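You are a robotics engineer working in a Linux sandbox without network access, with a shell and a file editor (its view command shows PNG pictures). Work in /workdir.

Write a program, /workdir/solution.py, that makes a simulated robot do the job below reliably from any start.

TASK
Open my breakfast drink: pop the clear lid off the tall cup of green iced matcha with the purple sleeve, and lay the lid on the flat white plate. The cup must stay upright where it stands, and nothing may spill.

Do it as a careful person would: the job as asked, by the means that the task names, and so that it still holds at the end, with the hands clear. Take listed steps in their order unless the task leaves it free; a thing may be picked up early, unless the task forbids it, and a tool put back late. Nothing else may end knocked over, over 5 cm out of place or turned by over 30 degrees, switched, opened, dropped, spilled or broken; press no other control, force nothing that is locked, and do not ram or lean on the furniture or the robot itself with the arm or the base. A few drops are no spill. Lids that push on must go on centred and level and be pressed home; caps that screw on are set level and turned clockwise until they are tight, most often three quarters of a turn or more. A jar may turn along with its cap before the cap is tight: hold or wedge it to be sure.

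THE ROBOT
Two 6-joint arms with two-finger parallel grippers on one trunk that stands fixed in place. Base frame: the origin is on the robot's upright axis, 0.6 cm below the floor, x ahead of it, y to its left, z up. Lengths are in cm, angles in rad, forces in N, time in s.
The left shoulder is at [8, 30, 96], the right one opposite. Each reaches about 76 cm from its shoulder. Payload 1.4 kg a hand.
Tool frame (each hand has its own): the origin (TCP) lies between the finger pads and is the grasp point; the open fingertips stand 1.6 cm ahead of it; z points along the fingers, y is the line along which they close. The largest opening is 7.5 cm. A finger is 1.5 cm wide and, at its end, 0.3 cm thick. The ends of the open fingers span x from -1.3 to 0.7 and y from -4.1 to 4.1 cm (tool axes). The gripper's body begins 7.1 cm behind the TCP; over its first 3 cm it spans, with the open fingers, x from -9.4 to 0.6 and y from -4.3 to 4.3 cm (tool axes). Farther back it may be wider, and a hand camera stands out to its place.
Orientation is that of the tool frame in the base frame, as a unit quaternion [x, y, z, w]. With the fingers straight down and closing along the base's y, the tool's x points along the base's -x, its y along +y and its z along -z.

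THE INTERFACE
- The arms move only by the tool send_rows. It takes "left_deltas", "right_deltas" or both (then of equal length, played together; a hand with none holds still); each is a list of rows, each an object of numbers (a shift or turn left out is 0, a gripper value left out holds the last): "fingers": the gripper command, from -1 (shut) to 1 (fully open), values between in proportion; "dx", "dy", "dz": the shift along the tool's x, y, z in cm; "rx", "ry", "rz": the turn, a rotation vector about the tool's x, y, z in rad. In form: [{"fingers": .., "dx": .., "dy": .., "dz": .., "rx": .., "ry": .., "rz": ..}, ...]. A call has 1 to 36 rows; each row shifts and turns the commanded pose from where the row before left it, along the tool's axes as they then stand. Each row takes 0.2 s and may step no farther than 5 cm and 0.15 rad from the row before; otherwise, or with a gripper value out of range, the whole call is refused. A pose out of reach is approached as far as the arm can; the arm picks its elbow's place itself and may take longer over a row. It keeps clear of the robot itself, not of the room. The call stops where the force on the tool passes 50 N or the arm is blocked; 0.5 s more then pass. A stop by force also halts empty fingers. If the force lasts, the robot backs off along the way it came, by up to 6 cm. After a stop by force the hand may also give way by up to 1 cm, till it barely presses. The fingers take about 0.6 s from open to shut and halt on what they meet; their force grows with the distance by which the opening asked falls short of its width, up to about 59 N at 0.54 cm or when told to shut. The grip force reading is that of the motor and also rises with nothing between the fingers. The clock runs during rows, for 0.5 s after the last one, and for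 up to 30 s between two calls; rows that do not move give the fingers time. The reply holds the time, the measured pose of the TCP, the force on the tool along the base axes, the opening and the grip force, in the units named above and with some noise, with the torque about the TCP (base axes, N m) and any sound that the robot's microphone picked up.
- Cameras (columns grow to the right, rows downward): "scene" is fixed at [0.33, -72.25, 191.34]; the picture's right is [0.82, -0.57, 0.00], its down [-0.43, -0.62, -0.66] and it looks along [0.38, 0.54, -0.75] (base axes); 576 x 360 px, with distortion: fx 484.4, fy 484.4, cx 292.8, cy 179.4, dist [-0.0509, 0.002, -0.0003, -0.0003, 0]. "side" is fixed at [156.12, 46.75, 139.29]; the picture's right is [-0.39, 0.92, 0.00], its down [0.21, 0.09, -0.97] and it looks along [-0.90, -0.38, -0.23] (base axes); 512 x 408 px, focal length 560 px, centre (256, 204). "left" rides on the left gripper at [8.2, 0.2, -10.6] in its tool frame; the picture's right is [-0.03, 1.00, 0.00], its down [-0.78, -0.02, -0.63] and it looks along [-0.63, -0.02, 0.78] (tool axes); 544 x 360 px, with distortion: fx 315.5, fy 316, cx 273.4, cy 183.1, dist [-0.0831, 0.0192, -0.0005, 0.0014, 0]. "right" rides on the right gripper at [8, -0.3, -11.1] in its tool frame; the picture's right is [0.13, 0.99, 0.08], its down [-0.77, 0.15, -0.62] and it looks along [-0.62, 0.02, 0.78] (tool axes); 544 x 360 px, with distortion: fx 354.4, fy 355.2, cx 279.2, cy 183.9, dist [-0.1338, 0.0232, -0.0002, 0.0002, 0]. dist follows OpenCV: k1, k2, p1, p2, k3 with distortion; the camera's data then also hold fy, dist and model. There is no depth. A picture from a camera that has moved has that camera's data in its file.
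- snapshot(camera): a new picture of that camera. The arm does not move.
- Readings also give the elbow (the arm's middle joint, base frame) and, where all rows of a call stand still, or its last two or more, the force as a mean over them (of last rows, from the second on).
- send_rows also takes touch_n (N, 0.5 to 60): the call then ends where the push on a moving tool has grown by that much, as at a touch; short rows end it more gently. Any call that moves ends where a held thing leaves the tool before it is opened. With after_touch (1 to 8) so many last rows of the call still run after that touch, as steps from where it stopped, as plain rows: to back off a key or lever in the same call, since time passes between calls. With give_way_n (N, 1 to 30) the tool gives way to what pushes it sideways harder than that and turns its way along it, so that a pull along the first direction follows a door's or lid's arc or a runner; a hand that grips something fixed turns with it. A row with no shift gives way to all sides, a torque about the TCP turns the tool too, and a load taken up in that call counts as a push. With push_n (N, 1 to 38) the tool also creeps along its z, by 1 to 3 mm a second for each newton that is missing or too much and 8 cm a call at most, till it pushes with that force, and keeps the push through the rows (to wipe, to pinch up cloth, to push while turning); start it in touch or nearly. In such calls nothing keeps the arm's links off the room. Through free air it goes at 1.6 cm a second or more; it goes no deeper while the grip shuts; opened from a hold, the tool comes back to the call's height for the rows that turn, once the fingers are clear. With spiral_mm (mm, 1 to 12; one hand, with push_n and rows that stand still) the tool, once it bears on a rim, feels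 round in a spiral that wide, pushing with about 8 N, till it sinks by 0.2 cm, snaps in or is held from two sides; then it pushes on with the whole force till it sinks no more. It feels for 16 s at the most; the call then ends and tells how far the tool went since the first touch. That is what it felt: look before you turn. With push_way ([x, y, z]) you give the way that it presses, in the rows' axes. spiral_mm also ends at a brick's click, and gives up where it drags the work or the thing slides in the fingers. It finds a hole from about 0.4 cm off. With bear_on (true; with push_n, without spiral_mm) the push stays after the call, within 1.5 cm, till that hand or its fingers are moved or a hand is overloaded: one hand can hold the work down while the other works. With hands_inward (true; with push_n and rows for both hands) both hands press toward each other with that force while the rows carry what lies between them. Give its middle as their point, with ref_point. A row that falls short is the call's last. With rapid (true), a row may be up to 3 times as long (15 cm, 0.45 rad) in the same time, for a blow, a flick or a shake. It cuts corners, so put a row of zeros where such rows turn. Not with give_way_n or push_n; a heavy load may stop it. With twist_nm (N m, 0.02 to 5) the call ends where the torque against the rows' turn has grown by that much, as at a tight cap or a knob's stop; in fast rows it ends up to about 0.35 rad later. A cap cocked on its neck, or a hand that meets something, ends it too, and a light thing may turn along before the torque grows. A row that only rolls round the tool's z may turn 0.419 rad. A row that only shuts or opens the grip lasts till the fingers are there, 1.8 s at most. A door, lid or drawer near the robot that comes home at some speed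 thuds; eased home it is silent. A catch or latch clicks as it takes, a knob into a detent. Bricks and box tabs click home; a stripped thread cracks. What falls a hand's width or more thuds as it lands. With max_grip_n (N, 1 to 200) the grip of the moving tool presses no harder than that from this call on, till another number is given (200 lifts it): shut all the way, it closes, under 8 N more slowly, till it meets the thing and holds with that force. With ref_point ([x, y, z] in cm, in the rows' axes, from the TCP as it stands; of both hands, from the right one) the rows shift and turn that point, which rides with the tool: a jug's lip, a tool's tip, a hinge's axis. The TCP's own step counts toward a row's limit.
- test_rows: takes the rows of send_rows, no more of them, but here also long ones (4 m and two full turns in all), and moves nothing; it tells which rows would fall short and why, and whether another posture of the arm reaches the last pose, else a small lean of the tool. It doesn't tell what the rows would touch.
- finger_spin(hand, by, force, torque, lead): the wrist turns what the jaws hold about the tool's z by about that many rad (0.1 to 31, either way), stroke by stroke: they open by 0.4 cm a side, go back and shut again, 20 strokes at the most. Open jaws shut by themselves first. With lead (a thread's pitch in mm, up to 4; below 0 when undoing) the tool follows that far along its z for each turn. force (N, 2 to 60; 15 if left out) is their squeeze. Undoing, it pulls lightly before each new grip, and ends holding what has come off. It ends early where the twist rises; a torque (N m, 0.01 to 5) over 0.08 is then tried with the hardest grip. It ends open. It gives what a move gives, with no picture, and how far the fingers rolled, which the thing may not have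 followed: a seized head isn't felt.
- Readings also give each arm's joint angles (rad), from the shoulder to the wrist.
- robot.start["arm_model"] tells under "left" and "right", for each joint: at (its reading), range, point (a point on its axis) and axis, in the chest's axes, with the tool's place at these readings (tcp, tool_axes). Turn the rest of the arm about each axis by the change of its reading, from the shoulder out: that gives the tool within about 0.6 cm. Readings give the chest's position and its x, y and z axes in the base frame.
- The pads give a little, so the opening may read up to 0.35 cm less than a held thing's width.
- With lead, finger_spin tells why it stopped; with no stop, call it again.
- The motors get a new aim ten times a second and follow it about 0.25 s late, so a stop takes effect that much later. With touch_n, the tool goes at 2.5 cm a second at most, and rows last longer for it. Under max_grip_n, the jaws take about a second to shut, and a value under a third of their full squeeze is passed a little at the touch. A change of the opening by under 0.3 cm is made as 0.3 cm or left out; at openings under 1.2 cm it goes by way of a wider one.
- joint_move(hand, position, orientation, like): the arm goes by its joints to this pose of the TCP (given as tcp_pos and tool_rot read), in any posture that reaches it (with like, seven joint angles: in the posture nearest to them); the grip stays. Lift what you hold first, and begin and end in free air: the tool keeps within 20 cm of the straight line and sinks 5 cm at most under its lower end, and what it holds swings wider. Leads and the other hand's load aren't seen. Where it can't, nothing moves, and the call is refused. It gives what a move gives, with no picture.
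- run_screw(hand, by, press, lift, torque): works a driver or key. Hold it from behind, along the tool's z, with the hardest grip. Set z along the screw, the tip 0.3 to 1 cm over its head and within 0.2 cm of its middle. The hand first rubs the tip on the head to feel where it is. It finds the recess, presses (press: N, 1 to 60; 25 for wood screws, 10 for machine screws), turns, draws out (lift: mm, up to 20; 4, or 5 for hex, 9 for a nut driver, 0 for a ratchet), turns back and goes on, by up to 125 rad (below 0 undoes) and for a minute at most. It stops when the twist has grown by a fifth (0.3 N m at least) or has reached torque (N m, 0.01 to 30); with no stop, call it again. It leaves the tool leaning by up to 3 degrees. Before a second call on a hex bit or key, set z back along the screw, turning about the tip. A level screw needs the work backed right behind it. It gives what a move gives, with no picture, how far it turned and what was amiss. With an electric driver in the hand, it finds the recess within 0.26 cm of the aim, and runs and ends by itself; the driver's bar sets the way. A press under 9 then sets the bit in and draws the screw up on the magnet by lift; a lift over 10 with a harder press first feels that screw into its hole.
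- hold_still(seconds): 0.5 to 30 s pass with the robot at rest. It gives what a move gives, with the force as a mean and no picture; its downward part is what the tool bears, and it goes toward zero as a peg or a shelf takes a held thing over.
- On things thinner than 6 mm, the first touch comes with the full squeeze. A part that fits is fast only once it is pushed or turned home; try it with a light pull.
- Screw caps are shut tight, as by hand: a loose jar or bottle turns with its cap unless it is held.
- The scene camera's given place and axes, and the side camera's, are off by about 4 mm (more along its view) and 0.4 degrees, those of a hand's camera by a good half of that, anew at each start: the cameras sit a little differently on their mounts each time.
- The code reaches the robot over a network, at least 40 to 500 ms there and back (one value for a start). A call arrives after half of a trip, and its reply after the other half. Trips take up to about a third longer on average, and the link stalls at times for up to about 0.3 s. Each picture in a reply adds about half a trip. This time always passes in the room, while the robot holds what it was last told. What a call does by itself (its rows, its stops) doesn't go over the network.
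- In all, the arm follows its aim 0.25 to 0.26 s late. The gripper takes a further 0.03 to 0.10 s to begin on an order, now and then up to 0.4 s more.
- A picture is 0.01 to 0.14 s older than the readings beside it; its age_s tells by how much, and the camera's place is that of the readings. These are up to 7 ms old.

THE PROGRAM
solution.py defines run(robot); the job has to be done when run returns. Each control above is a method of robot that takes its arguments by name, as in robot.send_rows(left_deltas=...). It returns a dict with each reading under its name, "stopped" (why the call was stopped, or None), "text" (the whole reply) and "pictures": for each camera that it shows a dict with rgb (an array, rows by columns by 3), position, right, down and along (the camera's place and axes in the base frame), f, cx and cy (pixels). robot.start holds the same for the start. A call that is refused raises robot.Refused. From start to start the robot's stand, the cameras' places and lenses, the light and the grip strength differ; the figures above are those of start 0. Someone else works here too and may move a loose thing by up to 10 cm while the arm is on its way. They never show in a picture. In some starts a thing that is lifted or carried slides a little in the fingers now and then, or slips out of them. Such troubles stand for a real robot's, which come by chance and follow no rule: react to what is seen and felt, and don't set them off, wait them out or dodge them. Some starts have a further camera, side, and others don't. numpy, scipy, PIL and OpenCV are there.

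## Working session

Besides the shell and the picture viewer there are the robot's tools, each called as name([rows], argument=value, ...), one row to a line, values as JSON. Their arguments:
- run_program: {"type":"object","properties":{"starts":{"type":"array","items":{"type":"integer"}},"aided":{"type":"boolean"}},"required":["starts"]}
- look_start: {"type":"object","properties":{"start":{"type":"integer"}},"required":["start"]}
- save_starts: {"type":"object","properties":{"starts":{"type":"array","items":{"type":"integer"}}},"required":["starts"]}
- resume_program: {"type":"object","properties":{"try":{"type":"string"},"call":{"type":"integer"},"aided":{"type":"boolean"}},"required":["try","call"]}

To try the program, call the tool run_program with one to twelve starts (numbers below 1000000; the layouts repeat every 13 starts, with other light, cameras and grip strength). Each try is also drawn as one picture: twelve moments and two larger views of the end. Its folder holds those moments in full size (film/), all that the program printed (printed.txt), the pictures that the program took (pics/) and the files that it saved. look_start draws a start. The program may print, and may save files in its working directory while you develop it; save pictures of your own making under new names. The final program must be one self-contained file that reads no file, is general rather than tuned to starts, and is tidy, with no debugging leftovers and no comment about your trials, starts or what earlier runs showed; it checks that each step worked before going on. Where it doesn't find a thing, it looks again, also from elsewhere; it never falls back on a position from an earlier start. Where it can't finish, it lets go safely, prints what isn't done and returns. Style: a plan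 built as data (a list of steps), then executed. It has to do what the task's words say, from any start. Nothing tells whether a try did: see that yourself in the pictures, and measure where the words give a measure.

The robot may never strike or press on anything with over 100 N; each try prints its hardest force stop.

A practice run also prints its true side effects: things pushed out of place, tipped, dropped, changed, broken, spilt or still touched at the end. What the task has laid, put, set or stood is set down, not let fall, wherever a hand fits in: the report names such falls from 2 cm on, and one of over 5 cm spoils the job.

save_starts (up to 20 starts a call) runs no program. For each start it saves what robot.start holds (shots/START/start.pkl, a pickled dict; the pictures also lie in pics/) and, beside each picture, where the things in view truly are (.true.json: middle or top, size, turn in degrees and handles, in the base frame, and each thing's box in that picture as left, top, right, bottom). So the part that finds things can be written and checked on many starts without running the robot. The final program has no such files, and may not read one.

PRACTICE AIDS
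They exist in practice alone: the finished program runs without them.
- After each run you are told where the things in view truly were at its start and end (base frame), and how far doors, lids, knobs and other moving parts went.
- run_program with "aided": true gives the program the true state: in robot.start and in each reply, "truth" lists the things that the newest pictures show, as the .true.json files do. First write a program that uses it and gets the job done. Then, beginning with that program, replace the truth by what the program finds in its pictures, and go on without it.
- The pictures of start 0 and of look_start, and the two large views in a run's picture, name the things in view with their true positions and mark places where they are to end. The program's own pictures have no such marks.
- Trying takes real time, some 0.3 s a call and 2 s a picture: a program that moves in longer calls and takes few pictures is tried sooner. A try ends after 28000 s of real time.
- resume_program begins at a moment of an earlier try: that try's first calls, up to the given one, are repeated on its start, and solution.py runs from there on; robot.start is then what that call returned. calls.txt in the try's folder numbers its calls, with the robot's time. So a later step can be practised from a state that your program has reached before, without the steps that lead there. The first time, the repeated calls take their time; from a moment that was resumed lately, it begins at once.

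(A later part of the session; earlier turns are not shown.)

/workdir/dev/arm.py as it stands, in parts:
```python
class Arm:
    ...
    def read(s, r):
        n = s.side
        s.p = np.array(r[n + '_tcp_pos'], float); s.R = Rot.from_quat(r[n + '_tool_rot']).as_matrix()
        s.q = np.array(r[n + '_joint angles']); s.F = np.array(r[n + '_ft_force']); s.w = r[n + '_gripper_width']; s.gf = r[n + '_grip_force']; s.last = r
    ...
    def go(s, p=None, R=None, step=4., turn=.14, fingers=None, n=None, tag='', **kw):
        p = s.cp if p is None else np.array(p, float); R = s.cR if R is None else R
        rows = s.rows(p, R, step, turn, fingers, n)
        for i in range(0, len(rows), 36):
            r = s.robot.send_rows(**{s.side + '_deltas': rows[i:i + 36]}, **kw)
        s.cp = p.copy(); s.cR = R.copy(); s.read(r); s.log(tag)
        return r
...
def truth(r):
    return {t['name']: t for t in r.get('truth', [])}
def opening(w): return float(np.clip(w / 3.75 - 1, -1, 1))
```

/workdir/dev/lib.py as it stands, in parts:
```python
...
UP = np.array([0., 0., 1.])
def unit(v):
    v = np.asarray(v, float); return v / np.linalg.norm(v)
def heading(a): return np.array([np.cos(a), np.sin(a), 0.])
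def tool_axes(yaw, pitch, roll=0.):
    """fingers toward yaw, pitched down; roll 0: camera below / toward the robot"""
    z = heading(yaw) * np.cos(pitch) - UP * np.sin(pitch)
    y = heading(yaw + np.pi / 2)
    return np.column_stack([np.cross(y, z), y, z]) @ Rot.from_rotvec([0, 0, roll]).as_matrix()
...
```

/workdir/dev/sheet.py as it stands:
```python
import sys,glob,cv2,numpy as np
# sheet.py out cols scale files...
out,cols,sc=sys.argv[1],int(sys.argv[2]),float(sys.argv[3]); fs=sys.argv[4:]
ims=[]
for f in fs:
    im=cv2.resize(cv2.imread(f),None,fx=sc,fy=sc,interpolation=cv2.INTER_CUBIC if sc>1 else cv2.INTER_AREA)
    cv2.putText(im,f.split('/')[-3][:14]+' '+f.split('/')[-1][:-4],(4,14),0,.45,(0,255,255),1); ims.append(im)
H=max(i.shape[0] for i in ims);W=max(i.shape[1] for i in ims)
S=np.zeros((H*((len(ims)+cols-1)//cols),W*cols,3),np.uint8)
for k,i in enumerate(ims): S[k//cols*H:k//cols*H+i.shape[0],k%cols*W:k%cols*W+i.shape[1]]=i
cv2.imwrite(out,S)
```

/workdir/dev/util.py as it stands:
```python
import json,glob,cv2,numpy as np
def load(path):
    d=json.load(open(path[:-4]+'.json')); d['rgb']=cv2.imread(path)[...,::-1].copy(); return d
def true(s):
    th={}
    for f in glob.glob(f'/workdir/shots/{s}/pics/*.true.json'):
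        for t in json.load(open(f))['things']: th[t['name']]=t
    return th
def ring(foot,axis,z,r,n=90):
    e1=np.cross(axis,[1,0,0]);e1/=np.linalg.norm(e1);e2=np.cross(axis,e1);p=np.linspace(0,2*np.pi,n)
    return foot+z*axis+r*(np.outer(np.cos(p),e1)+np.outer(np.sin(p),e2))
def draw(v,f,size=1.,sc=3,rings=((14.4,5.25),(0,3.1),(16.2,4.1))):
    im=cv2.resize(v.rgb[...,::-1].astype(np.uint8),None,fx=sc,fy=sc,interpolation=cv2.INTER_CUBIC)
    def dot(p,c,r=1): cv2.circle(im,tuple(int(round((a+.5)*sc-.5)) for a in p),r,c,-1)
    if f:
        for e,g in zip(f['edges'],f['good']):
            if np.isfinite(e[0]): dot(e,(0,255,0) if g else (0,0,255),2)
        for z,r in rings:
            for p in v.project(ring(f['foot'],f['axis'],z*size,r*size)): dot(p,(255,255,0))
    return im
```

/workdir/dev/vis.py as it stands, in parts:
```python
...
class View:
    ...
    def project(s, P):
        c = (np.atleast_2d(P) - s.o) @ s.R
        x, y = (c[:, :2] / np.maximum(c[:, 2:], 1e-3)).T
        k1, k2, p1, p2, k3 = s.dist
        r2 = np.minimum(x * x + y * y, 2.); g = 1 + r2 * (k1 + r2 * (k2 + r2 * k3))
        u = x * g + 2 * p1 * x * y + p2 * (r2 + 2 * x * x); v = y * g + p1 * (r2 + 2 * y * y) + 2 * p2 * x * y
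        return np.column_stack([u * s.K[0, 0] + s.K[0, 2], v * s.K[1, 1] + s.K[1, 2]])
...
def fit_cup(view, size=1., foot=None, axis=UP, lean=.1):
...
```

View /workdir/v/a.png

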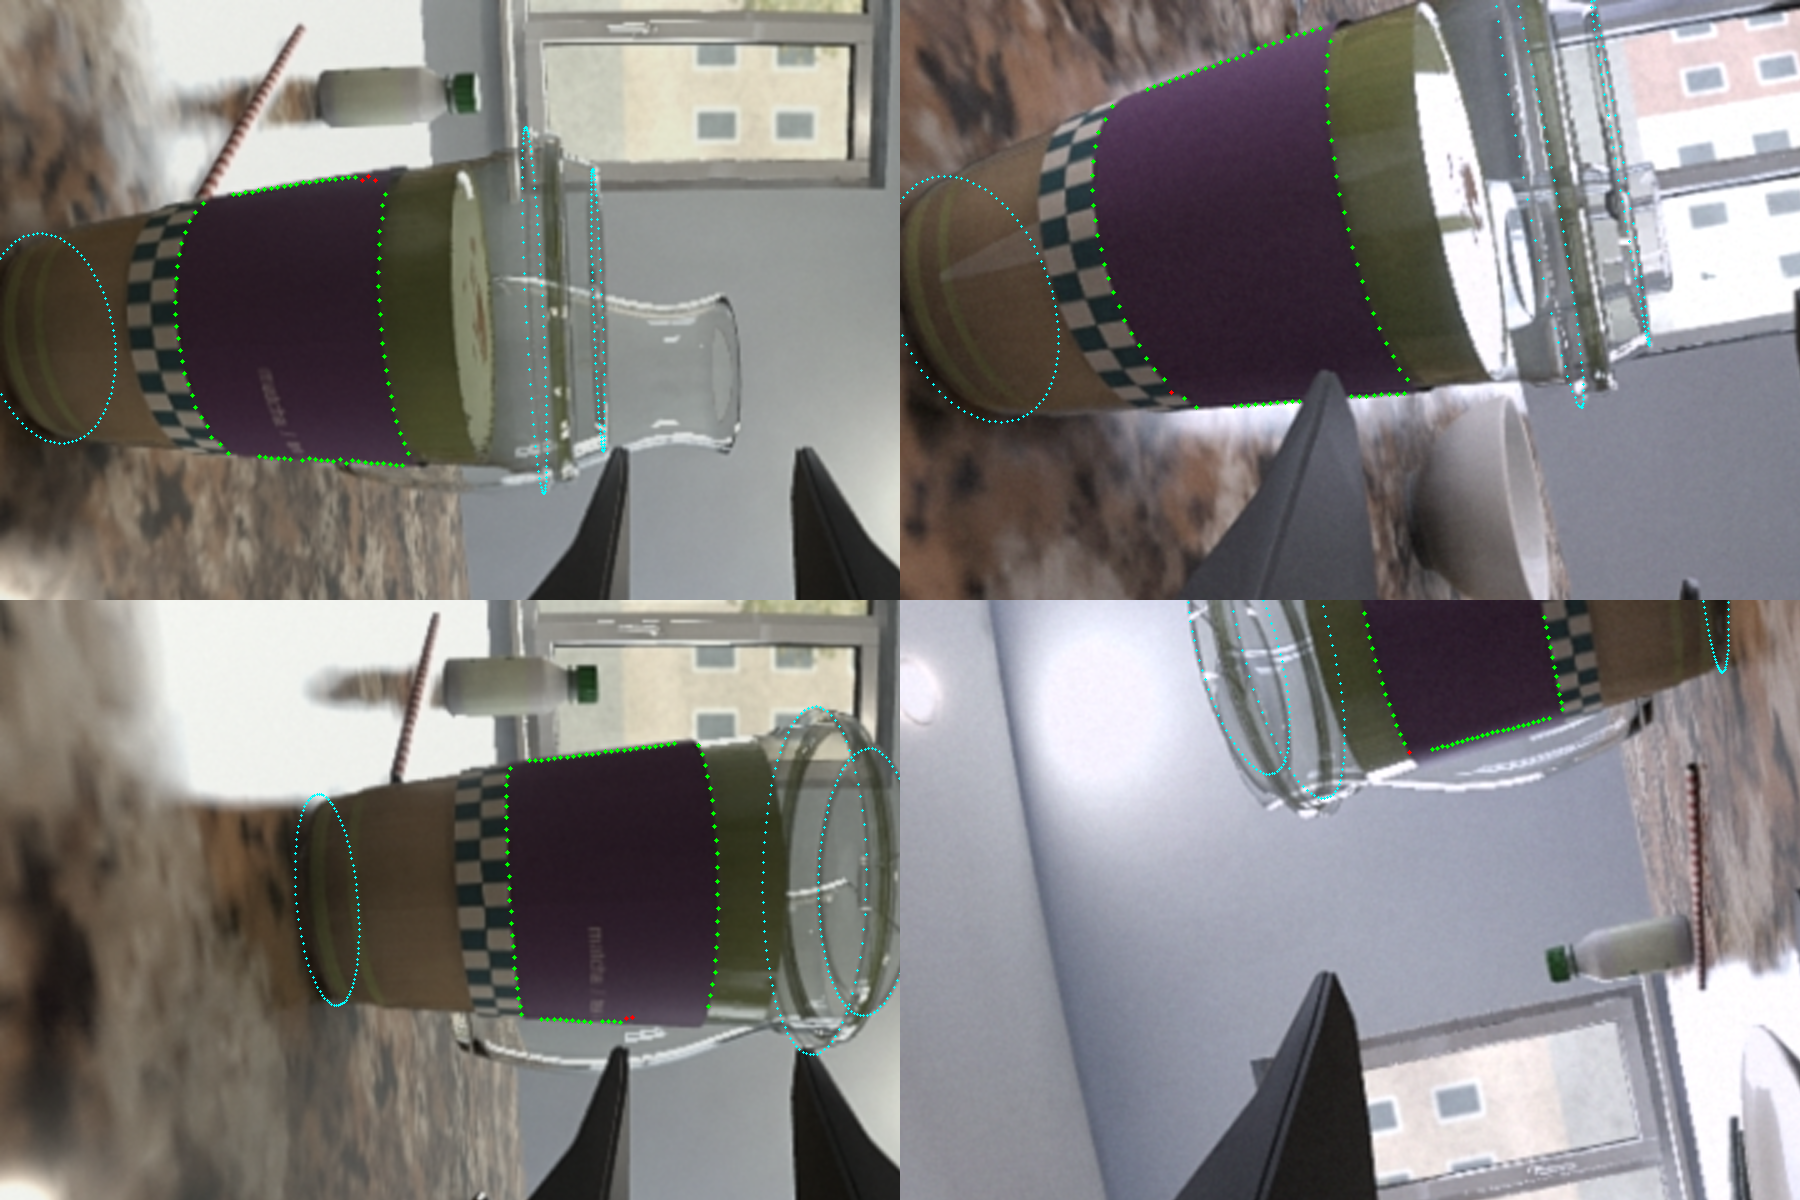

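```bash
cd /workdir/dev; cat >> arm.py <<'E'
def rise(A):
    if A.p[2] < 100: A.go([A.p[0], A.p[1], 100], tag='up')
    y = 30 if A.side == 'left' else -30
    A.go([38, y, 116], tool_axes(0, 0.6), tag='ready')
def tshow(r):
    T = truth(r)
    print('      ', *[f"{n}:{T[k]['centre']} tilt {T[k]['tilt']} yaw {T[k]['yaw']} z{T[k]['foot_top_z']}" for n, k in (('cup', 'iced matcha cup'), ('lid', 'sip lid')) if k in T])
def look(A, size=1.):
    r = A.robot.snapshot(camera=A.side); tshow(r)
    v = View(r['pictures'][A.side]); f = fit_cup(v, size)
    if f is None: print('no cup'); return None
    k = np.cross(f['axis'], UP); A.lean = Rot.from_rotvec(unit(k) * np.arcsin(np.linalg.norm(k))).as_matrix()
    A.foot = A.p + A.lean @ (f['foot'] - A.p)
    d = A.p - A.foot; Rt = A.lean @ A.R; yaw = np.arctan2(Rt[1, 2], Rt[0, 2])
    print(f"   look foot{A.foot} lean{np.degrees(f['axis'][:2])} seen{f['seen']} back {-d @ heading(yaw):.2f} lat {d @ heading(yaw + np.pi / 2):.2f} h {d[2]:.2f} pitch {-np.degrees(np.arcsin(Rt[2, 2])):.1f}")
    return f
def settle(A, p, R, tol=.1, n=5, **kw):
    A.go(p + (A.cp - A.p) * (np.linalg.norm(p - A.p) < 3), R, tag='go', **kw)
    for i in range(n):
        e = p - A.p
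        if np.linalg.norm(e) < tol: break
        A.go(A.cp + e, tag=f'fix{e}')
def place(A, yaw, back, h, pitch, roll, lat=0, **kw):
    settle(A, A.foot + UP * h - back * heading(yaw) + lat * heading(yaw + np.pi / 2), A.lean.T @ tool_axes(yaw, pitch, roll), **kw)
E
cat > e1.py <<'E'
def run(robot):
    T = truth(robot.start)
    cup = np.array(T['iced matcha cup']['centre']); cup[2] = T['iced matcha cup']['foot_top_z'][0]
    L, R = Arm(robot, 'left'), Arm(robot, 'right')
    rise(L); rise(R)
    a = np.arctan2(cup[1] + 30, cup[0] - 6) + .4; b = np.arctan2(cup[1] - 30, cup[0] - 6)
    R.go(cup + UP * 15 - 16 * heading(a), tool_axes(a, 0, np.pi / 2), tag='lid', fingers=opening(2.6))
    L.go(cup + UP * 15 - 14 * heading(b - .5), tool_axes(b - .3, 0, np.pi / 2), tag='lid')
    look(R); place(R, a, 10, 14.8, 0, np.pi / 2, n=0)
    look(R); place(R, a, 8, 14.8, 0, np.pi / 2)
    look(R); place(R, a, 6.4, 14.8, 0, np.pi / 2, step=.5)
    look(R); look(L)
    R.go(fingers=opening(1.8), tag='close'); look(R)
    R.go(fingers=-1, tag='close', max_grip_n=20); look(R); look(L)
    for i in range(6):
        R.go(R.cp + UP * .5, step=.25, tag='lift'); look(R)
    look(L)
E
cat lib.py vis.py arm.py e1.py > ../solution.py
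```

```text
(no output)
```

run_program(starts=[13], aided=true)

```text
start 13: the program ran to its end; ended at 41 s after 38 calls; force stops 0; side effects: the hand isn't clear of drink/cap; picture: runs/004_start13/film.png
truly, at the start (base frame, cm): iced matcha cup middle [62.8, -18.2, 99.5], turned 86.0 degrees; cutlery drawer middle [57.8, -13.4, 74.7], slid to 0.0 (shut 0.0, open 38.0); side plate middle [57.5, 7.2, 92.9], turned 86.0 degrees; towel drawer middle [61.7, 43.5, 74.7], slid to 0.0 (shut 0.0, open 38.0); sip lid middle [62.8, -18.2, 107.3], turned 86.0 degrees
truly, at the end (base frame, cm): iced matcha cup middle [62.8, -18.2, 99.5], turned 86.0 degrees; sip lid middle [62.8, -18.2, 107.3], turned 86.0 degrees; side plate middle [57.5, 7.2, 92.9], turned 86.0 degrees; pudding lid middle [70.6, -43.8, 99.3], turned 101.0 degrees; chia pudding cup middle [70.6, -43.8, 95.7], turned 101.0 degrees; paper straw middle [81.2, -10.4, 92.2], turned -151.0 degrees; glass vase middle [85.5, -26.3, 104.0], turned 38.0 degrees; cutlery drawer middle [57.8, -13.4, 74.7], slid to 0.0 (shut 0.0, open 38.0); teaspoon middle [84.3, -41.9, 92.6], turned 153.0 degrees; green cap middle [93.3, -9.4, 101.0], turned 155.0 degrees; flower food bottle middle [93.3, -9.4, 96.6], turned 155.0 degrees; cereal bowl middle [59.8, -58.4, 95.6], turned 82.0 degrees; clear flower sleeve middle [86.1, 24.7, 94.4], its own corners [[90.5, 11.8, 93.4], [99.5, 36.2, 96.2], [74.2, 37.9, 95.5], [79.8, 12.4, 93.4]], 87% lying open
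truly, parts that move: cutlery drawer slides from 0 (shut) to 380 (open) mm: 0 at the start, 0 to 0 on the way, 0 at the end; towel drawer slides from 0 (shut) to 380 (open) mm: 0 at the start, 0 to 0 on the way, 0 at the end
.2, 107.3] tilt 0 yaw 86.0 z[106.4, 108.2]
   look foot[ 62.66 -18.13  92.62] lean[-0.94  0.92] seen[0.96 0.88 0.92 0.92] back 13.89 lat 2.71 h 14.80 pitch 0.4
31.5 right lift p[ 60.08 -21.81 104.27] err[-0.07 -0.06  0.01] rot[ 0.03 -0.13  0.22] F[-3.3 -0.4 -0.5] w0.0 g45.1  
       cup:[62.8, -18.2, 99.5] tilt 0 yaw 86.0 z[92.0, 107.0] lid:[62.8, -18.2, 107.3] tilt 0 yaw 86.0 z[106.4, 108.2]
   look foot[ 65.17 -18.09  89.42] lean[ 5.57 -0.1 ] seen[1.   0.88 0.92 1.  ] back 6.30 lat -0.14 h 14.85 pitch -0.3
33.1 right lift p[ 60.16 -21.83 104.3 ] err[ 0.01 -0.08 -0.46] rot[0.03 0.24 0.15] F[-2.2 -0.2 -2.7] w0.0 g45.5  
       cup:[62.8, -18.2, 99.5] tilt 0 yaw 86.0 z[92.0, 107.0] lid:[62.8, -18.2, 107.3] tilt 0 yaw 86.0 z[106.4, 108.2]
   look foot[ 65.13 -18.08  89.41] lean[ 5.49 -0.14] seen[1.   0.88 0.92 1.  ] back 6.22 lat -0.24 h 14.89 pitch 0.1
34.8 right lift p[ 60.16 -21.8  104.33] err[ 0.01 -0.05 -0.93] rot[0.16 0.99 0.25] F[-1.3 -0.2 -2.8] w0.0 g45.5  
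       cup:[62.8, -18.2, 99.5] tilt 0 yaw 86.0 z[92.0, 107.0] lid:[62.9, -18.2, 107.3] tilt 0 yaw 86.0 z[106.4, 108.2]
   look foot[ 65.1  -18.03  89.42] lean[ 5.48 -0.09] seen[1.   0.88 0.92 1.  ] back 6.21 lat -0.26 h 14.91 pitch 0.6
36.5 right lift p[ 60.13 -21.87 104.49] err[-0.02 -0.12 -1.27] rot[0.17 1.54 0.21] F[-1.5 -1.2 -2.8] w0.0 g45.2  
       cup:[62.8, -18.2, 99.5] tilt 0 yaw 86.0 z[92.0, 107.0] lid:[62.8, -18.2, 107.3] tilt 0 yaw 86.0 z[106.4, 108.2]
   look foot[ 65.09 -18.09  89.43] lean[ 5.43 -0.15] seen[1.   0.88 0.92 1.  ] back 6.23 lat -0.26 h 15.06 pitch 1.1
38.1 right lift p[ 60.12 -21.79 104.72] err[-0.03 -0.04 -1.54] rot[0.15 2.01 0.33] F[-3.1  0.9 -3. ] w0.0 g45.7  
       cup:[62.8, -18.2, 99.5] tilt 0 yaw 86.0 z[92.0, 107.0] lid:[62.9, -18.2, 107.3] tilt 0 yaw 86.0 z[106.4, 108.2]
   look foot[ 65.07 -18.05  89.43] lean[ 5.49 -0.02] seen[1.   0.88 0.92 1.  ] back 6.20 lat -0.23 h 15.29 pitch 1.4
39.8 right lift p[ 60.13 -21.8  105.48] err[-0.02 -0.05 -1.28] rot[0.14 1.65 0.32] F[-3.4  0.1 -3.5] w0.0 g45.7  
       cup:[62.8, -18.2, 99.5] tilt 0 yaw 86.0 z[92.0, 107.0] lid:[62.8, -18.2, 107.3] tilt 0 yaw 86.0 z[106.4, 108.2]
   look foot[ 65.06 -18.09  89.39] lean[ 5.37 -0.07] seen[1.   0.88 0.92 1.  ] back 6.17 lat -0.21 h 16.09 pitch 1.2
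       cup:[62.8, -18.2, 99.5] tilt 0 yaw 86.0 z[92.0, 107.0] lid:[62.8, -18.2, 107.3] tilt 0 yaw 86.0 z[106.4, 108.2]
   look foot[ 62.65 -18.14  92.63] lean[-0.95  0.84] seen[0.96 0.88 0.92 0.92] back 13.89 lat 2.72 h 14.79 pitch 0.4
```

```bash
cd /workdir; sed -n 5,42p runs/004_start13/printed.txt | cut -c1-170; python3 dev/sheet.py v/a.png 3 1.1 $(ls runs/004_start13/pics/*.png | grep -v 000_ | sed -n '4,8p;12p')
```

```text
10.3 right lid p[ 49.8  -27.63 107.49] err[ 0.16 -0.33  0.49] rot[-0.23 -0.43 -0.47] F[ 0.7 -0.5  3.4] w2.62 g0.1  
14.3 left lid p[ 57.44  -4.98 107.42] err[-0.33  0.15  0.42] rot[-0.86 -0.25  0.2 ] F[-7.2  4.7  0.2] w7.49 g0.1  
       cup:[62.8, -18.2, 99.5] tilt 0 yaw 86.0 z[92.0, 107.0] lid:[62.8, -18.2, 107.3] tilt 0 yaw 86.0 z[106.4, 108.2]
   look foot[ 65.89 -18.13  89.84] lean[ 6.54 -1.12] seen[1.   0.92 0.92 1.  ] back 18.65 lat 1.26 h 17.65 pitch -5.0
16.2 right go p[ 57.38 -23.78 104.7 ] err[-0.29  0.04  0.06] rot[-0.05 -0.51  0.14] F[-5.1 -0.3  1.2] w2.62 g0.1  
       cup:[62.8, -18.2, 99.5] tilt 0 yaw 86.0 z[92.0, 107.0] lid:[62.8, -18.2, 107.3] tilt 0 yaw 86.0 z[106.4, 108.2]
   look foot[ 65.29 -18.06  89.47] lean[ 5.92 -0.43] seen[1.   0.92 0.92 1.  ] back 9.76 lat -0.18 h 15.23 pitch -0.3
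17.6 right go p[ 58.76 -22.53 104.43] err[-0.23  0.12  0.22] rot[ 0.02 -0.03  0.29] F[-5.  -0.1 -0.3] w2.62 g0.0  
18.6 right fix[-0.06 -0.08 -0.16] p[ 58.78 -22.56 104.36] err[-0.16  0.16  0.32] rot[ 0.02 -0.03  0.29] F[-2.8  0.3  0.9] w2.62 g0.0  
19.6 right fix[-0.08 -0.05 -0.09] p[ 58.77 -22.57 104.3 ] err[-0.09  0.2   0.35] rot[-0.02  0.08  0.18] F[-1.  -1.5  2.9] w2.62 g0.1  
       cup:[62.8, -18.2, 99.5] tilt 0 yaw 86.0 z[92.0, 107.0] lid:[62.8, -18.2, 107.3] tilt 0 yaw 86.0 z[106.4, 108.2]
   look foot[ 65.14 -18.19  89.41] lean[ 5.44 -0.3 ] seen[1.   0.88 0.92 1.  ] back 7.73 lat 0.04 h 14.89 pitch 0.4
21.4 right go p[ 59.67 -22.1  103.92] err[-0.29 -0.07  0.06] rot[0.08 0.3  0.29] F[-6.   0.7  1. ] w2.62 g0.0  
22.4 right fix[0.2  0.27 0.29] p[ 59.79 -21.92 104.24] err[-0.37 -0.16  0.09] rot[-0.   -0.2   0.29] F[-3.2 -0.9  0.4] w2.62 g0.1  
23.4 right fix[ 0.08  0.09 -0.03] p[ 59.92 -21.79 104.39] err[-0.32 -0.13  0.27] rot[-0.09 -0.35  0.15] F[-4.3 -1.  -0.4] w2.62 g0.2  
24.4 right fix[-0.05 -0.04 -0.18] p[ 59.92 -21.78 104.39] err[-0.28 -0.08  0.45] rot[-0.09 -0.35  0.15] F[-3.5  0.   0.8] w2.62 g0.1  
25.4 right fix[-0.05 -0.05 -0.18] p[ 59.93 -21.78 104.21] err[-0.22 -0.03  0.45] rot[ 0.03 -0.13  0.22] F[-2.4 -0.2  1.9] w2.62 g0.1  
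       cup:[62.8, -18.2, 99.5] tilt 0 yaw 86.0 z[92.0, 107.0] lid:[62.8, -18.2, 107.3] tilt 0 yaw 86.0 z[106.4, 108.2]
   look foot[ 65.17 -18.04  89.4 ] lean[ 5.55 -0.11] seen[1.   0.88 0.92 1.  ] back 6.44 lat -0.07 h 14.81 pitch -0.3
       cup:[62.8, -18.2, 99.5] tilt 0 yaw 86.0 z[92.0, 107.0] lid:[62.8, -18.2, 107.3] tilt 0 yaw 86.0 z[106.4, 108.2]
   look foot[ 62.66 -18.13  92.62] lean[-0.92  0.92] seen[0.96 0.92 0.92 0.92] back 13.88 lat 2.71 h 14.80 pitch 0.4
27.3 right close p[ 59.97 -21.83 104.06] err[-0.18 -0.08  0.3 ] rot[-0.04 -0.09  0.19] F[-3.2 -0.5  1.7] w1.82 g0.1  
       cup:[62.8, -18.2, 99.5] tilt 0 yaw 86.0 z[92.0, 107.0] lid:[62.8, -18.2, 107.3] tilt 0 yaw 86.0 z[106.4, 108.2]
   look foot[ 65.15 -18.07  89.39] lean[ 5.6 -0.1] seen[1.   0.92 0.92 1.  ] back 6.39 lat -0.13 h 14.67 pitch -0.3
29.4 right close p[ 59.97 -21.83 104.06] err[-0.18 -0.08  0.3 ] rot[-0.04 -0.09  0.19] F[-2.9 -0.2  1.4] w0.0 g45.5  
       cup:[62.8, -18.2, 99.5] tilt 0 yaw 86.0 z[92.0, 107.0] lid:[62.8, -18.2, 107.3] tilt 0 yaw 86.0 z[106.4, 108.2]
   look foot[ 65.14 -18.07  89.39] lean[ 5.59 -0.1 ] seen[1.   0.92 0.92 1.  ] back 6.39 lat -0.13 h 14.67 pitch -0.3
       cup:[62.8, -18.2, 99.5] tilt 0 yaw 86.0 z[92.0, 107.0] lid:[62.8, -18.2, 107.3] tilt 0 yaw 86.0 z[106.4, 108.2]
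   look foot[ 62.66 -18.13  92.62] lean[-0.94  0.92] seen[0.96 0.88 0.92 0.92] back 13.89 lat 2.71 h 14.80 pitch 0.4
31.5 right lift p[ 60.08 -21.81 104.27] err[-0.07 -0.06  0.01] rot[ 0.03 -0.13  0.22] F[-3.3 -0.4 -0.5] w0.0 g45.1  
       cup:[62.8, -18.2, 99.5] tilt 0 yaw 86.0 z[92.0, 107.0] lid:[62.8, -18.2, 107.3] tilt 0 yaw 86.0 z[106.4, 108.2]
   look foot[ 65.17 -18.09  89.42] lean[ 5.57 -0.1 ] seen[1.   0.88 0.92 1.  ] back 6.30 lat -0.14 h 14.85 pitch -0.3
33.1 right lift p[ 60.16 -21.83 104.3 ] err[ 0.01 -0.08 -0.46] rot[0.03 0.24 0.15] F[-2.2 -0.2 -2.7] w0.0 g45.5  
       cup:[62.8, -18.2, 99.5] tilt 0 yaw 86.0 z[92.0, 107.0] lid:[62.8, -18.2, 107.3] tilt 0 yaw 86.0 z[106.4, 108.2]
   look foot[ 65.13 -18.08  89.41] lean[ 5.49 -0.14] seen[1.   0.88 0.92 1.  ] back 6.22 lat -0.24 h 14.89 pitch 0.1
34.8 right lift p[ 60.16 -21.8  104.33] err[ 0.01 -0.05 -0.93] rot[0.16 0.99 0.25] F[-1.3 -0.2 -2.8] w0.0 g45.5  
       cup:[62.8, -18.2, 99.5] tilt 0 yaw 86.0 z[92.0, 107.0] lid:[62.9, -18.2, 107.3] tilt 0 yaw 86.0 z[106.4, 108.2]
   look foot[ 65.1  -18.03  89.42] lean[ 5.48 -0.09] seen[1.   0.88 0.92 1.  ] back 6.21 lat -0.26 h 14.91 pitch 0.6
```

View /workdir/v/a.png

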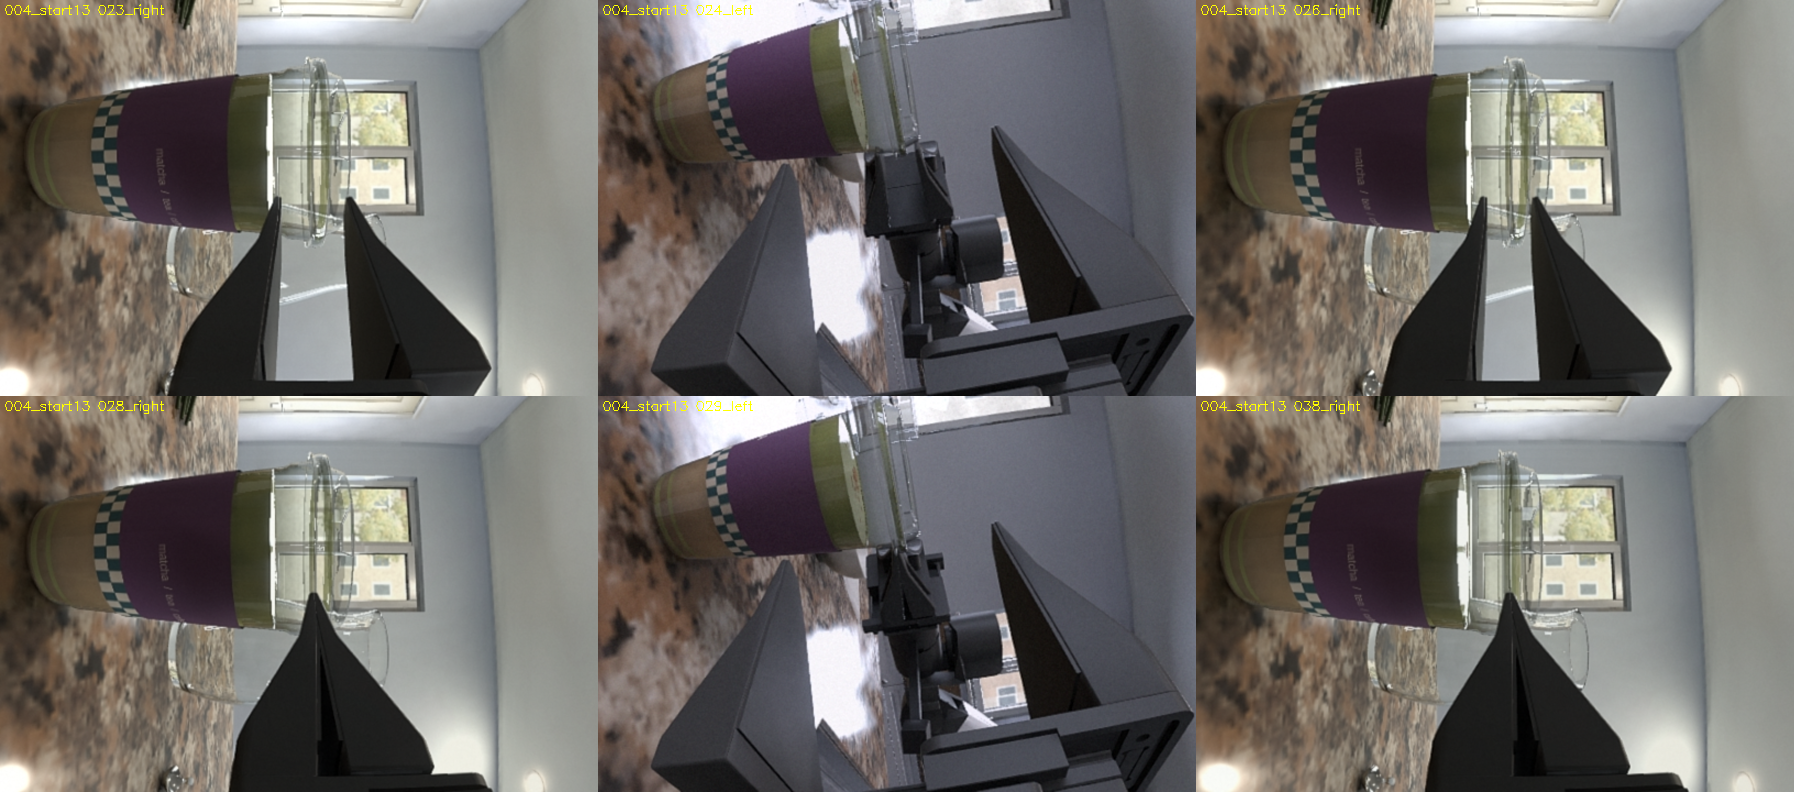

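```bash
cd /workdir/dev; cat > t5.py <<'E'
exec(open('lib.py').read()); exec(open('vis.py').read())
from util import *
ims=[]
for s in [1,3,7,8,9,10]:
  st=pickle.load(open(f'../shots/{s}/start.pkl','rb'))
  for side in ['left','right']:
    v=View(st['pictures'][side]); p=np.array(st[side+'_tcp_pos']); R=Rot.from_quat(st[side+'_tool_rot']).as_matrix()
    for y in (-3.75,3.75):
        c=v.project(p+R@[0,y,1])[0].round(); sc=4
        im=cv2.resize(cv2.getRectSubPix((255*(v.rgb[...,::-1]/255)**.6).astype(np.uint8),(51,71),tuple(c)),None,fx=sc,fy=sc,interpolation=cv2.INTER_CUBIC)
        for z,col in ((0,(0,255,0)),(1,(0,0,255)),(1.6,(255,255,0))):
            q=(v.project(p+R@[0,y,z])[0]-c+[25.5,35.5])*sc-.5; cv2.circle(im,tuple(q.round().astype(int).tolist()),2,col,-1)
        ims.append(im)
cv2.imwrite('../v/a.png',np.vstack([np.hstack(ims[i:i+8]) for i in (0,8,16)]))
E
python3 t5.py
cat >> arm.py <<'E'
LOG = []
_log = Arm.log
def log2(s, tag):
    _log(s, tag); LOG.append(dict(side=s.side, tag=tag, cp=s.cp, cR=s.cR, r={k: v for k, v in s.last.items() if k != 'pictures'})); pickle.dump(LOG, open('log.pkl', 'wb'))
Arm.log = log2
E
sed -i 's/place(R, a, 6.4/place(R, a, 5.75/; s/range(6)/range(10)/; s/UP \* .5, step=.25/UP * .7, step=.25/; s/heading(b - .5), tool_axes(b - .3, 0, np.pi \/ 2)/heading(b - .3), tool_axes(b - .3, 0, -np.pi \/ 2)/' e1.py; cat lib.py vis.py arm.py e1.py > ../solution.py
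```

```text
(no output)
```

View /workdir/v/a.png

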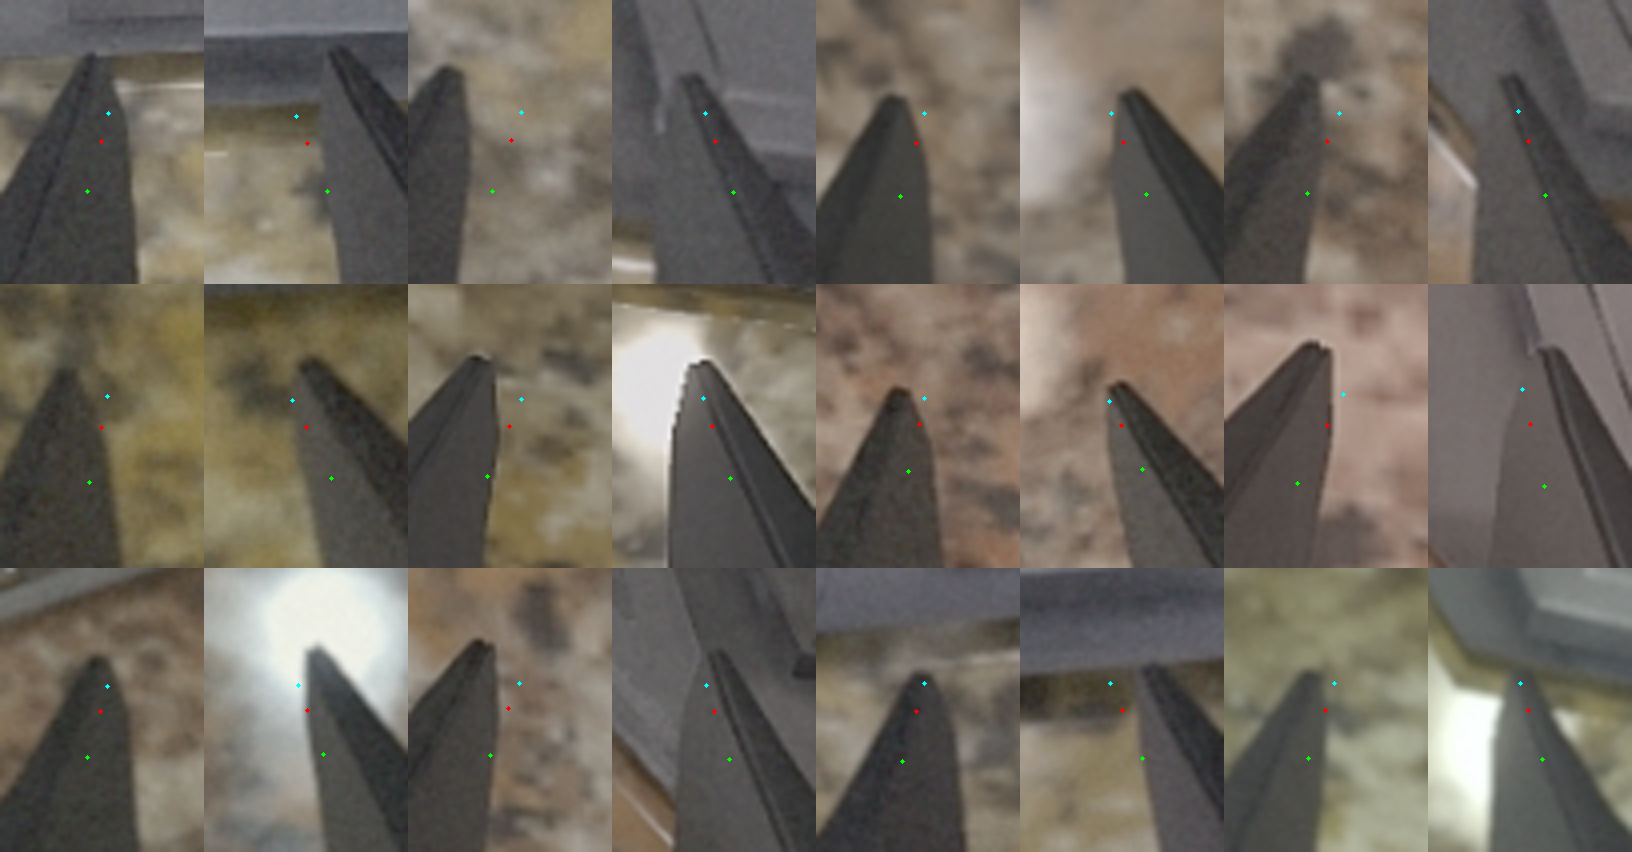

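run_program(starts=[13], aided=true)

```text
start 13: the program ran to its end; ended at 58 s after 50 calls; force stops 0; side effects: drink/cap is still touched; picture: runs/005_start13/film.png
truly, at the start (base frame, cm): iced matcha cup middle [62.8, -18.2, 99.5], turned 86.0 degrees; cutlery drawer middle [57.8, -13.4, 74.7], slid to 0.0 (shut 0.0, open 38.0); side plate middle [57.5, 7.2, 92.9], turned 86.0 degrees; towel drawer middle [61.7, 43.5, 74.7], slid to 0.0 (shut 0.0, open 38.0); sip lid middle [62.8, -18.2, 107.3], turned 86.0 degrees
truly, at the end (base frame, cm): iced matcha cup middle [60.7, -19.3, 100.0], turned 87.0 degrees; sip lid middle [63.0, -18.3, 107.3], turned 87.0 degrees; side plate middle [57.5, 7.2, 92.9], turned 86.0 degrees; pudding lid middle [70.6, -43.8, 99.3], turned 101.0 degrees; chia pudding cup middle [70.6, -43.8, 95.7], turned 101.0 degrees; glass vase middle [85.5, -26.3, 104.0], turned 38.0 degrees; paper straw middle [81.2, -10.4, 92.2], turned -151.0 degrees; cutlery drawer middle [57.8, -13.4, 74.7], slid to 0.0 (shut 0.0, open 38.0); teaspoon middle [84.3, -41.9, 92.6], turned 153.0 degrees; green cap middle [93.3, -9.4, 101.0], turned 155.0 degrees; cereal bowl middle [59.8, -58.4, 95.6], turned 82.0 degrees; flower food bottle middle [93.3, -9.4, 96.6], turned 155.0 degrees
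truly, parts that move: cutlery drawer slides from 0 (shut) to 380 (open) mm: 0 at the start, 0 to 0 on the way, 0 at the end; towel drawer slides from 0 (shut) to 380 (open) mm: 0 at the start, 0 to 0 on the way, 0 at the end
, 108.5]
   look foot[ 65.23 -18.16  89.72] lean[7.69 0.27] seen[1.   0.88 0.92 1.  ] back 5.78 lat -0.20 h 15.26 pitch 0.3
47.1 right lift p[ 60.63 -21.63 105.16] err[ 0.2  -0.11 -2.87] rot[-0.11  3.77 -0.28] F[-0.9 -0.1 -5.5] w0.9 g26.2  
       cup:[62.7, -18.4, 99.6] tilt 3 yaw 85.0 z[91.8, 107.5] lid:[63.2, -18.3, 107.4] tilt 3 yaw 85.0 z[106.1, 108.7]
   look foot[ 65.31 -18.17  89.87] lean[8.76 0.49] seen[1.   0.88 0.92 1.  ] back 5.82 lat -0.21 h 15.29 pitch -0.0
48.9 right lift p[ 60.56 -21.68 105.36] err[ 0.13 -0.16 -3.37] rot[-0.17  4.91 -0.53] F[-4.1  0.4 -5.9] w0.9 g25.4  
       cup:[62.4, -18.5, 99.7] tilt 5 yaw 85.0 z[91.7, 107.8] lid:[63.2, -18.3, 107.5] tilt 6 yaw 85.0 z[105.9, 109.0]
   look foot[ 65.23 -18.19  90.19] lean[10.69  1.35] seen[1.   0.88 0.92 1.  ] back 5.83 lat -0.26 h 15.17 pitch -1.2
50.8 right lift p[ 60.48 -21.7  105.64] err[ 0.05 -0.18 -3.79] rot[-0.19  5.56 -0.45] F[-0.9  1.2  0.2] w0.83 g22.9  
       cup:[62.1, -18.6, 99.8] tilt 8 yaw 85.0 z[91.5, 108.1] lid:[63.1, -18.3, 107.5] tilt 8 yaw 85.0 z[105.7, 109.4]
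   look foot[ 65.21 -18.22  90.5 ] lean[12.81  2.53] seen[1.   0.92 0.92 1.  ] back 5.87 lat -0.20 h 15.14 pitch -3.1
52.6 right lift p[ 60.49 -21.72 105.92] err[ 0.06 -0.2  -4.21] rot[ 0.04  6.18 -0.5 ] F[ 1.2  0.7 -6.4] w0.8 g21.5  
       cup:[61.7, -18.8, 99.9] tilt 11 yaw 86.0 z[91.3, 108.5] lid:[63.1, -18.3, 107.5] tilt 11 yaw 86.0 z[105.3, 109.8]
   look foot[ 65.17 -18.19  90.84] lean[15.39  4.1 ] seen[1.   0.92 0.92 1.  ] back 5.85 lat -0.26 h 15.08 pitch -5.8
55.0 right lift p[ 60.45 -21.69 106.36] err[ 0.02 -0.17 -4.47] rot[-0.13  6.9  -0.42] F[-0.6 -1.1 -7.5] w0.64 g48.8  
       cup:[60.9, -19.3, 100.0] tilt 18 yaw 87.0 z[90.9, 109.1] lid:[63.1, -18.3, 107.4] tilt 18 yaw 87.0 z[104.3, 110.5]
   look foot[ 65.16 -18.12  91.49] lean[20.85  7.83] seen[1.   0.88 0.92 1.  ] back 5.91 lat -0.23 h 14.87 pitch -12.1
56.9 right lift p[ 60.41 -21.68 106.46] err[-0.02 -0.16 -5.07] rot[-0.07  7.89 -0.39] F[-1.7  0.8 -7.5] w0.64 g48.1  
       cup:[60.7, -19.3, 100.0] tilt 19 yaw 87.0 z[90.8, 109.2] lid:[63.0, -18.3, 107.3] tilt 19 yaw 87.0 z[104.1, 110.6]
   look foot[ 65.09 -18.09  91.59] lean[22.04  7.73] seen[1.   0.88 0.92 1.  ] back 5.89 lat -0.25 h 14.87 pitch -12.3
       cup:[60.7, -19.3, 100.0] tilt 19 yaw 87.0 z[90.8, 109.2] lid:[63.0, -18.3, 107.3] tilt 19 yaw 87.0 z[104.1, 110.6]
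   look foot[ 71.63 -24.06  93.58] lean[17.09  7.88] seen[0.04 0.   0.75 1.  ] back 23.75 lat -4.15 h 13.61 pitch -2.3
```

```bash
cd /workdir; sed -n 17,52p runs/005_start13/printed.txt | cut -c1-150; python3 dev/sheet.py v/a.png 3 1.1 $(ls runs/005_start13/pics/*.png | grep -v 000_ | sed -n '4,5p;7,8p;14p;18p')
```

```text
21.7 right fix[-0.09  0.04  0.13] p[ 58.71 -22.62 104.47] err[ 0.13  0.09 -0.22] rot[ 0.23 -0.   -0.01] F[ 5.3 -1.1 -2. ] w2.62 g0.2  
       cup:[62.8, -18.2, 99.5] tilt 0 yaw 86.0 z[92.0, 107.0] lid:[62.8, -18.2, 107.3] tilt 0 yaw 86.0 z[106.4, 108.2]
   look foot[ 65.1  -18.25  89.39] lean[ 5.46 -0.27] seen[1.   0.88 0.92 1.  ] back 7.75 lat 0.04 h 15.08 pitch 0.2
24.0 right go p[ 59.93 -21.51 104.68] err[-0.32  0.1   0.27] rot[0.16 0.07 0.07] F[-5.6  0.1  0.5] w2.62 g0.1  
24.9 right fix[ 0.45 -0.01 -0.49] p[ 60.45 -21.55 104.05] err[-0.24  0.07  0.13] rot[0.21 0.5  0.14] F[-4.2 -0.1  1.2] w2.62 g0.0  
25.9 right fix[-0.07  0.03  0.14] p[ 60.43 -21.58 104.06] err[-0.19  0.    0.  ] rot[0.21 0.5  0.14] F[-2.  -0.2 -1.2] w2.62 g0.1  
26.9 right fix[-0.05  0.06  0.13] p[ 60.44 -21.53 104.03] err[-0.12 -0.01 -0.16] rot[0.25 0.57 0.06] F[-1.3 -1.5 -1.2] w2.62 g0.0  
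27.9 right fix[-0.06  0.01  0.16] p[ 60.44 -21.5  104.01] err[-0.06  0.   -0.34] rot[0.25 0.57 0.06] F[-2.  -0.3 -1.4] w2.62 g0.0  
28.9 right fix[-0.06 -0.02  0.18] p[ 60.48 -21.55 104.01] err[ 0.05 -0.03 -0.52] rot[0.22 0.87 0.14] F[-2.4 -0.4 -2. ] w2.62 g0.1  
       cup:[62.8, -18.2, 99.5] tilt 0 yaw 86.0 z[92.0, 107.0] lid:[62.8, -18.2, 107.3] tilt 0 yaw 86.0 z[106.4, 108.2]
   look foot[ 65.13 -18.06  89.39] lean[ 5.66 -0.02] seen[1.   0.88 0.92 1.  ] back 5.81 lat -0.21 h 14.62 pitch 0.3
       cup:[62.8, -18.2, 99.5] tilt 0 yaw 86.0 z[92.0, 107.0] lid:[62.8, -18.2, 107.3] tilt 0 yaw 86.0 z[106.4, 108.2]
   look foot[ 62.94 -18.39  92.52] lean[-0.06 -0.17] seen[0.54 0.   0.58 1.  ] back 14.29 lat 0.20 h 14.67 pitch 0.3
31.0 right close p[ 60.51 -21.57 104.28] err[ 0.08 -0.05 -0.25] rot[0.24 0.03 0.1 ] F[ 0.2 -0.1 -1.1] w1.82 g0.1  
       cup:[62.8, -18.2, 99.5] tilt 0 yaw 86.0 z[92.0, 107.0] lid:[62.8, -18.2, 107.3] tilt 0 yaw 86.0 z[106.4, 108.2]
   look foot[ 65.18 -18.06  89.36] lean[ 5.65 -0.03] seen[1.   0.88 0.92 1.  ] back 5.84 lat -0.22 h 14.92 pitch -0.4
37.3 right close p[ 60.55 -21.58 104.62] err[ 0.12 -0.06  0.09] rot[ 0.3  -0.37  0.06] F[ 0.6  0.4 -1.4] w0.9 g27.1  
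       cup:[62.8, -18.2, 99.5] tilt 0 yaw 86.0 z[92.0, 107.0] lid:[62.8, -18.2, 107.3] tilt 0 yaw 86.0 z[106.4, 108.2]
   look foot[ 65.2  -18.07  89.39] lean[5.74 0.01] seen[0.96 0.88 0.92 1.  ] back 5.82 lat -0.23 h 15.23 pitch -0.9
       cup:[62.8, -18.2, 99.5] tilt 0 yaw 86.0 z[92.0, 107.0] lid:[62.8, -18.2, 107.3] tilt 0 yaw 86.0 z[106.4, 108.2]
   look foot[ 62.94 -18.38  92.5 ] lean[-0.16 -0.1 ] seen[0.54 0.   0.58 1.  ] back 14.28 lat 0.20 h 14.69 pitch 0.4
39.6 right lift p[ 60.48 -21.57 104.64] err[ 0.05 -0.05 -0.59] rot[0.16 0.07 0.07] F[ 1.1  0.4 -2.3] w0.9 g27.2  
       cup:[62.8, -18.2, 99.5] tilt 0 yaw 86.0 z[92.0, 107.0] lid:[62.8, -18.2, 107.3] tilt 0 yaw 86.0 z[106.4, 108.2]
   look foot[ 65.14 -18.09  89.38] lean[ 5.68 -0.03] seen[1.   0.96 0.92 1.  ] back 5.81 lat -0.20 h 15.26 pitch -0.4
41.5 right lift p[ 60.53 -21.57 104.68] err[ 0.1  -0.05 -1.25] rot[-0.11  0.94  0.08] F[ 0.8  0.4 -4.2] w0.9 g27.3  
       cup:[62.9, -18.2, 99.5] tilt 0 yaw 86.0 z[92.0, 107.1] lid:[62.9, -18.2, 107.3] tilt 0 yaw 86.0 z[106.3, 108.2]
   look foot[ 65.16 -18.09  89.43] lean[ 5.79 -0.02] seen[1.   0.88 0.92 1.  ] back 5.79 lat -0.22 h 15.25 pitch 0.4
43.3 right lift p[ 60.57 -21.52 104.82] err[ 0.14  0.   -1.81] rot[-0.17  1.89 -0.13] F[ 0.1 -0.5 -4.5] w0.9 g26.6  
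       cup:[62.9, -18.2, 99.5] tilt 1 yaw 86.0 z[91.9, 107.2] lid:[63.0, -18.2, 107.3] tilt 1 yaw 86.0 z[106.3, 108.4]
   look foot[ 65.24 -18.08  89.57] lean[6.7  0.02] seen[1.   0.88 0.92 1.  ] back 5.80 lat -0.19 h 15.25 pitch 0.5
45.2 right lift p[ 60.57 -21.59 104.98] err[ 0.14 -0.07 -2.35] rot[-0.27  2.77 -0.27] F[ 0.5  0.  -4.5] w0.9 g26.6  
       cup:[62.8, -18.3, 99.6] tilt 2 yaw 85.0 z[91.9, 107.3] lid:[63.1, -18.3, 107.4] tilt 2 yaw 85.0 z[106.2, 108.5]
   look foot[ 65.23 -18.16  89.72] lean[7.69 0.27] seen[1.   0.88 0.92 1.  ] back 5.78 lat -0.20 h 15.26 pitch 0.3
47.1 right lift p[ 60.63 -21.63 105.16] err[ 0.2  -0.11 -2.87] rot[-0.11  3.77 -0.28] F[-0.9 -0.1 -5.5] w0.9 g26.2  
       cup:[62.7, -18.4, 99.6] tilt 3 yaw 85.0 z[91.8, 107.5] lid:[63.2, -18.3, 107.4] tilt 3 yaw 85.0 z[106.1, 108.7]
   look foot[ 65.31 -18.17  89.87] lean[8.76 0.49] seen[1.   0.88 0.92 1.  ] back 5.82 lat -0.21 h 15.29 pitch -0.0
```

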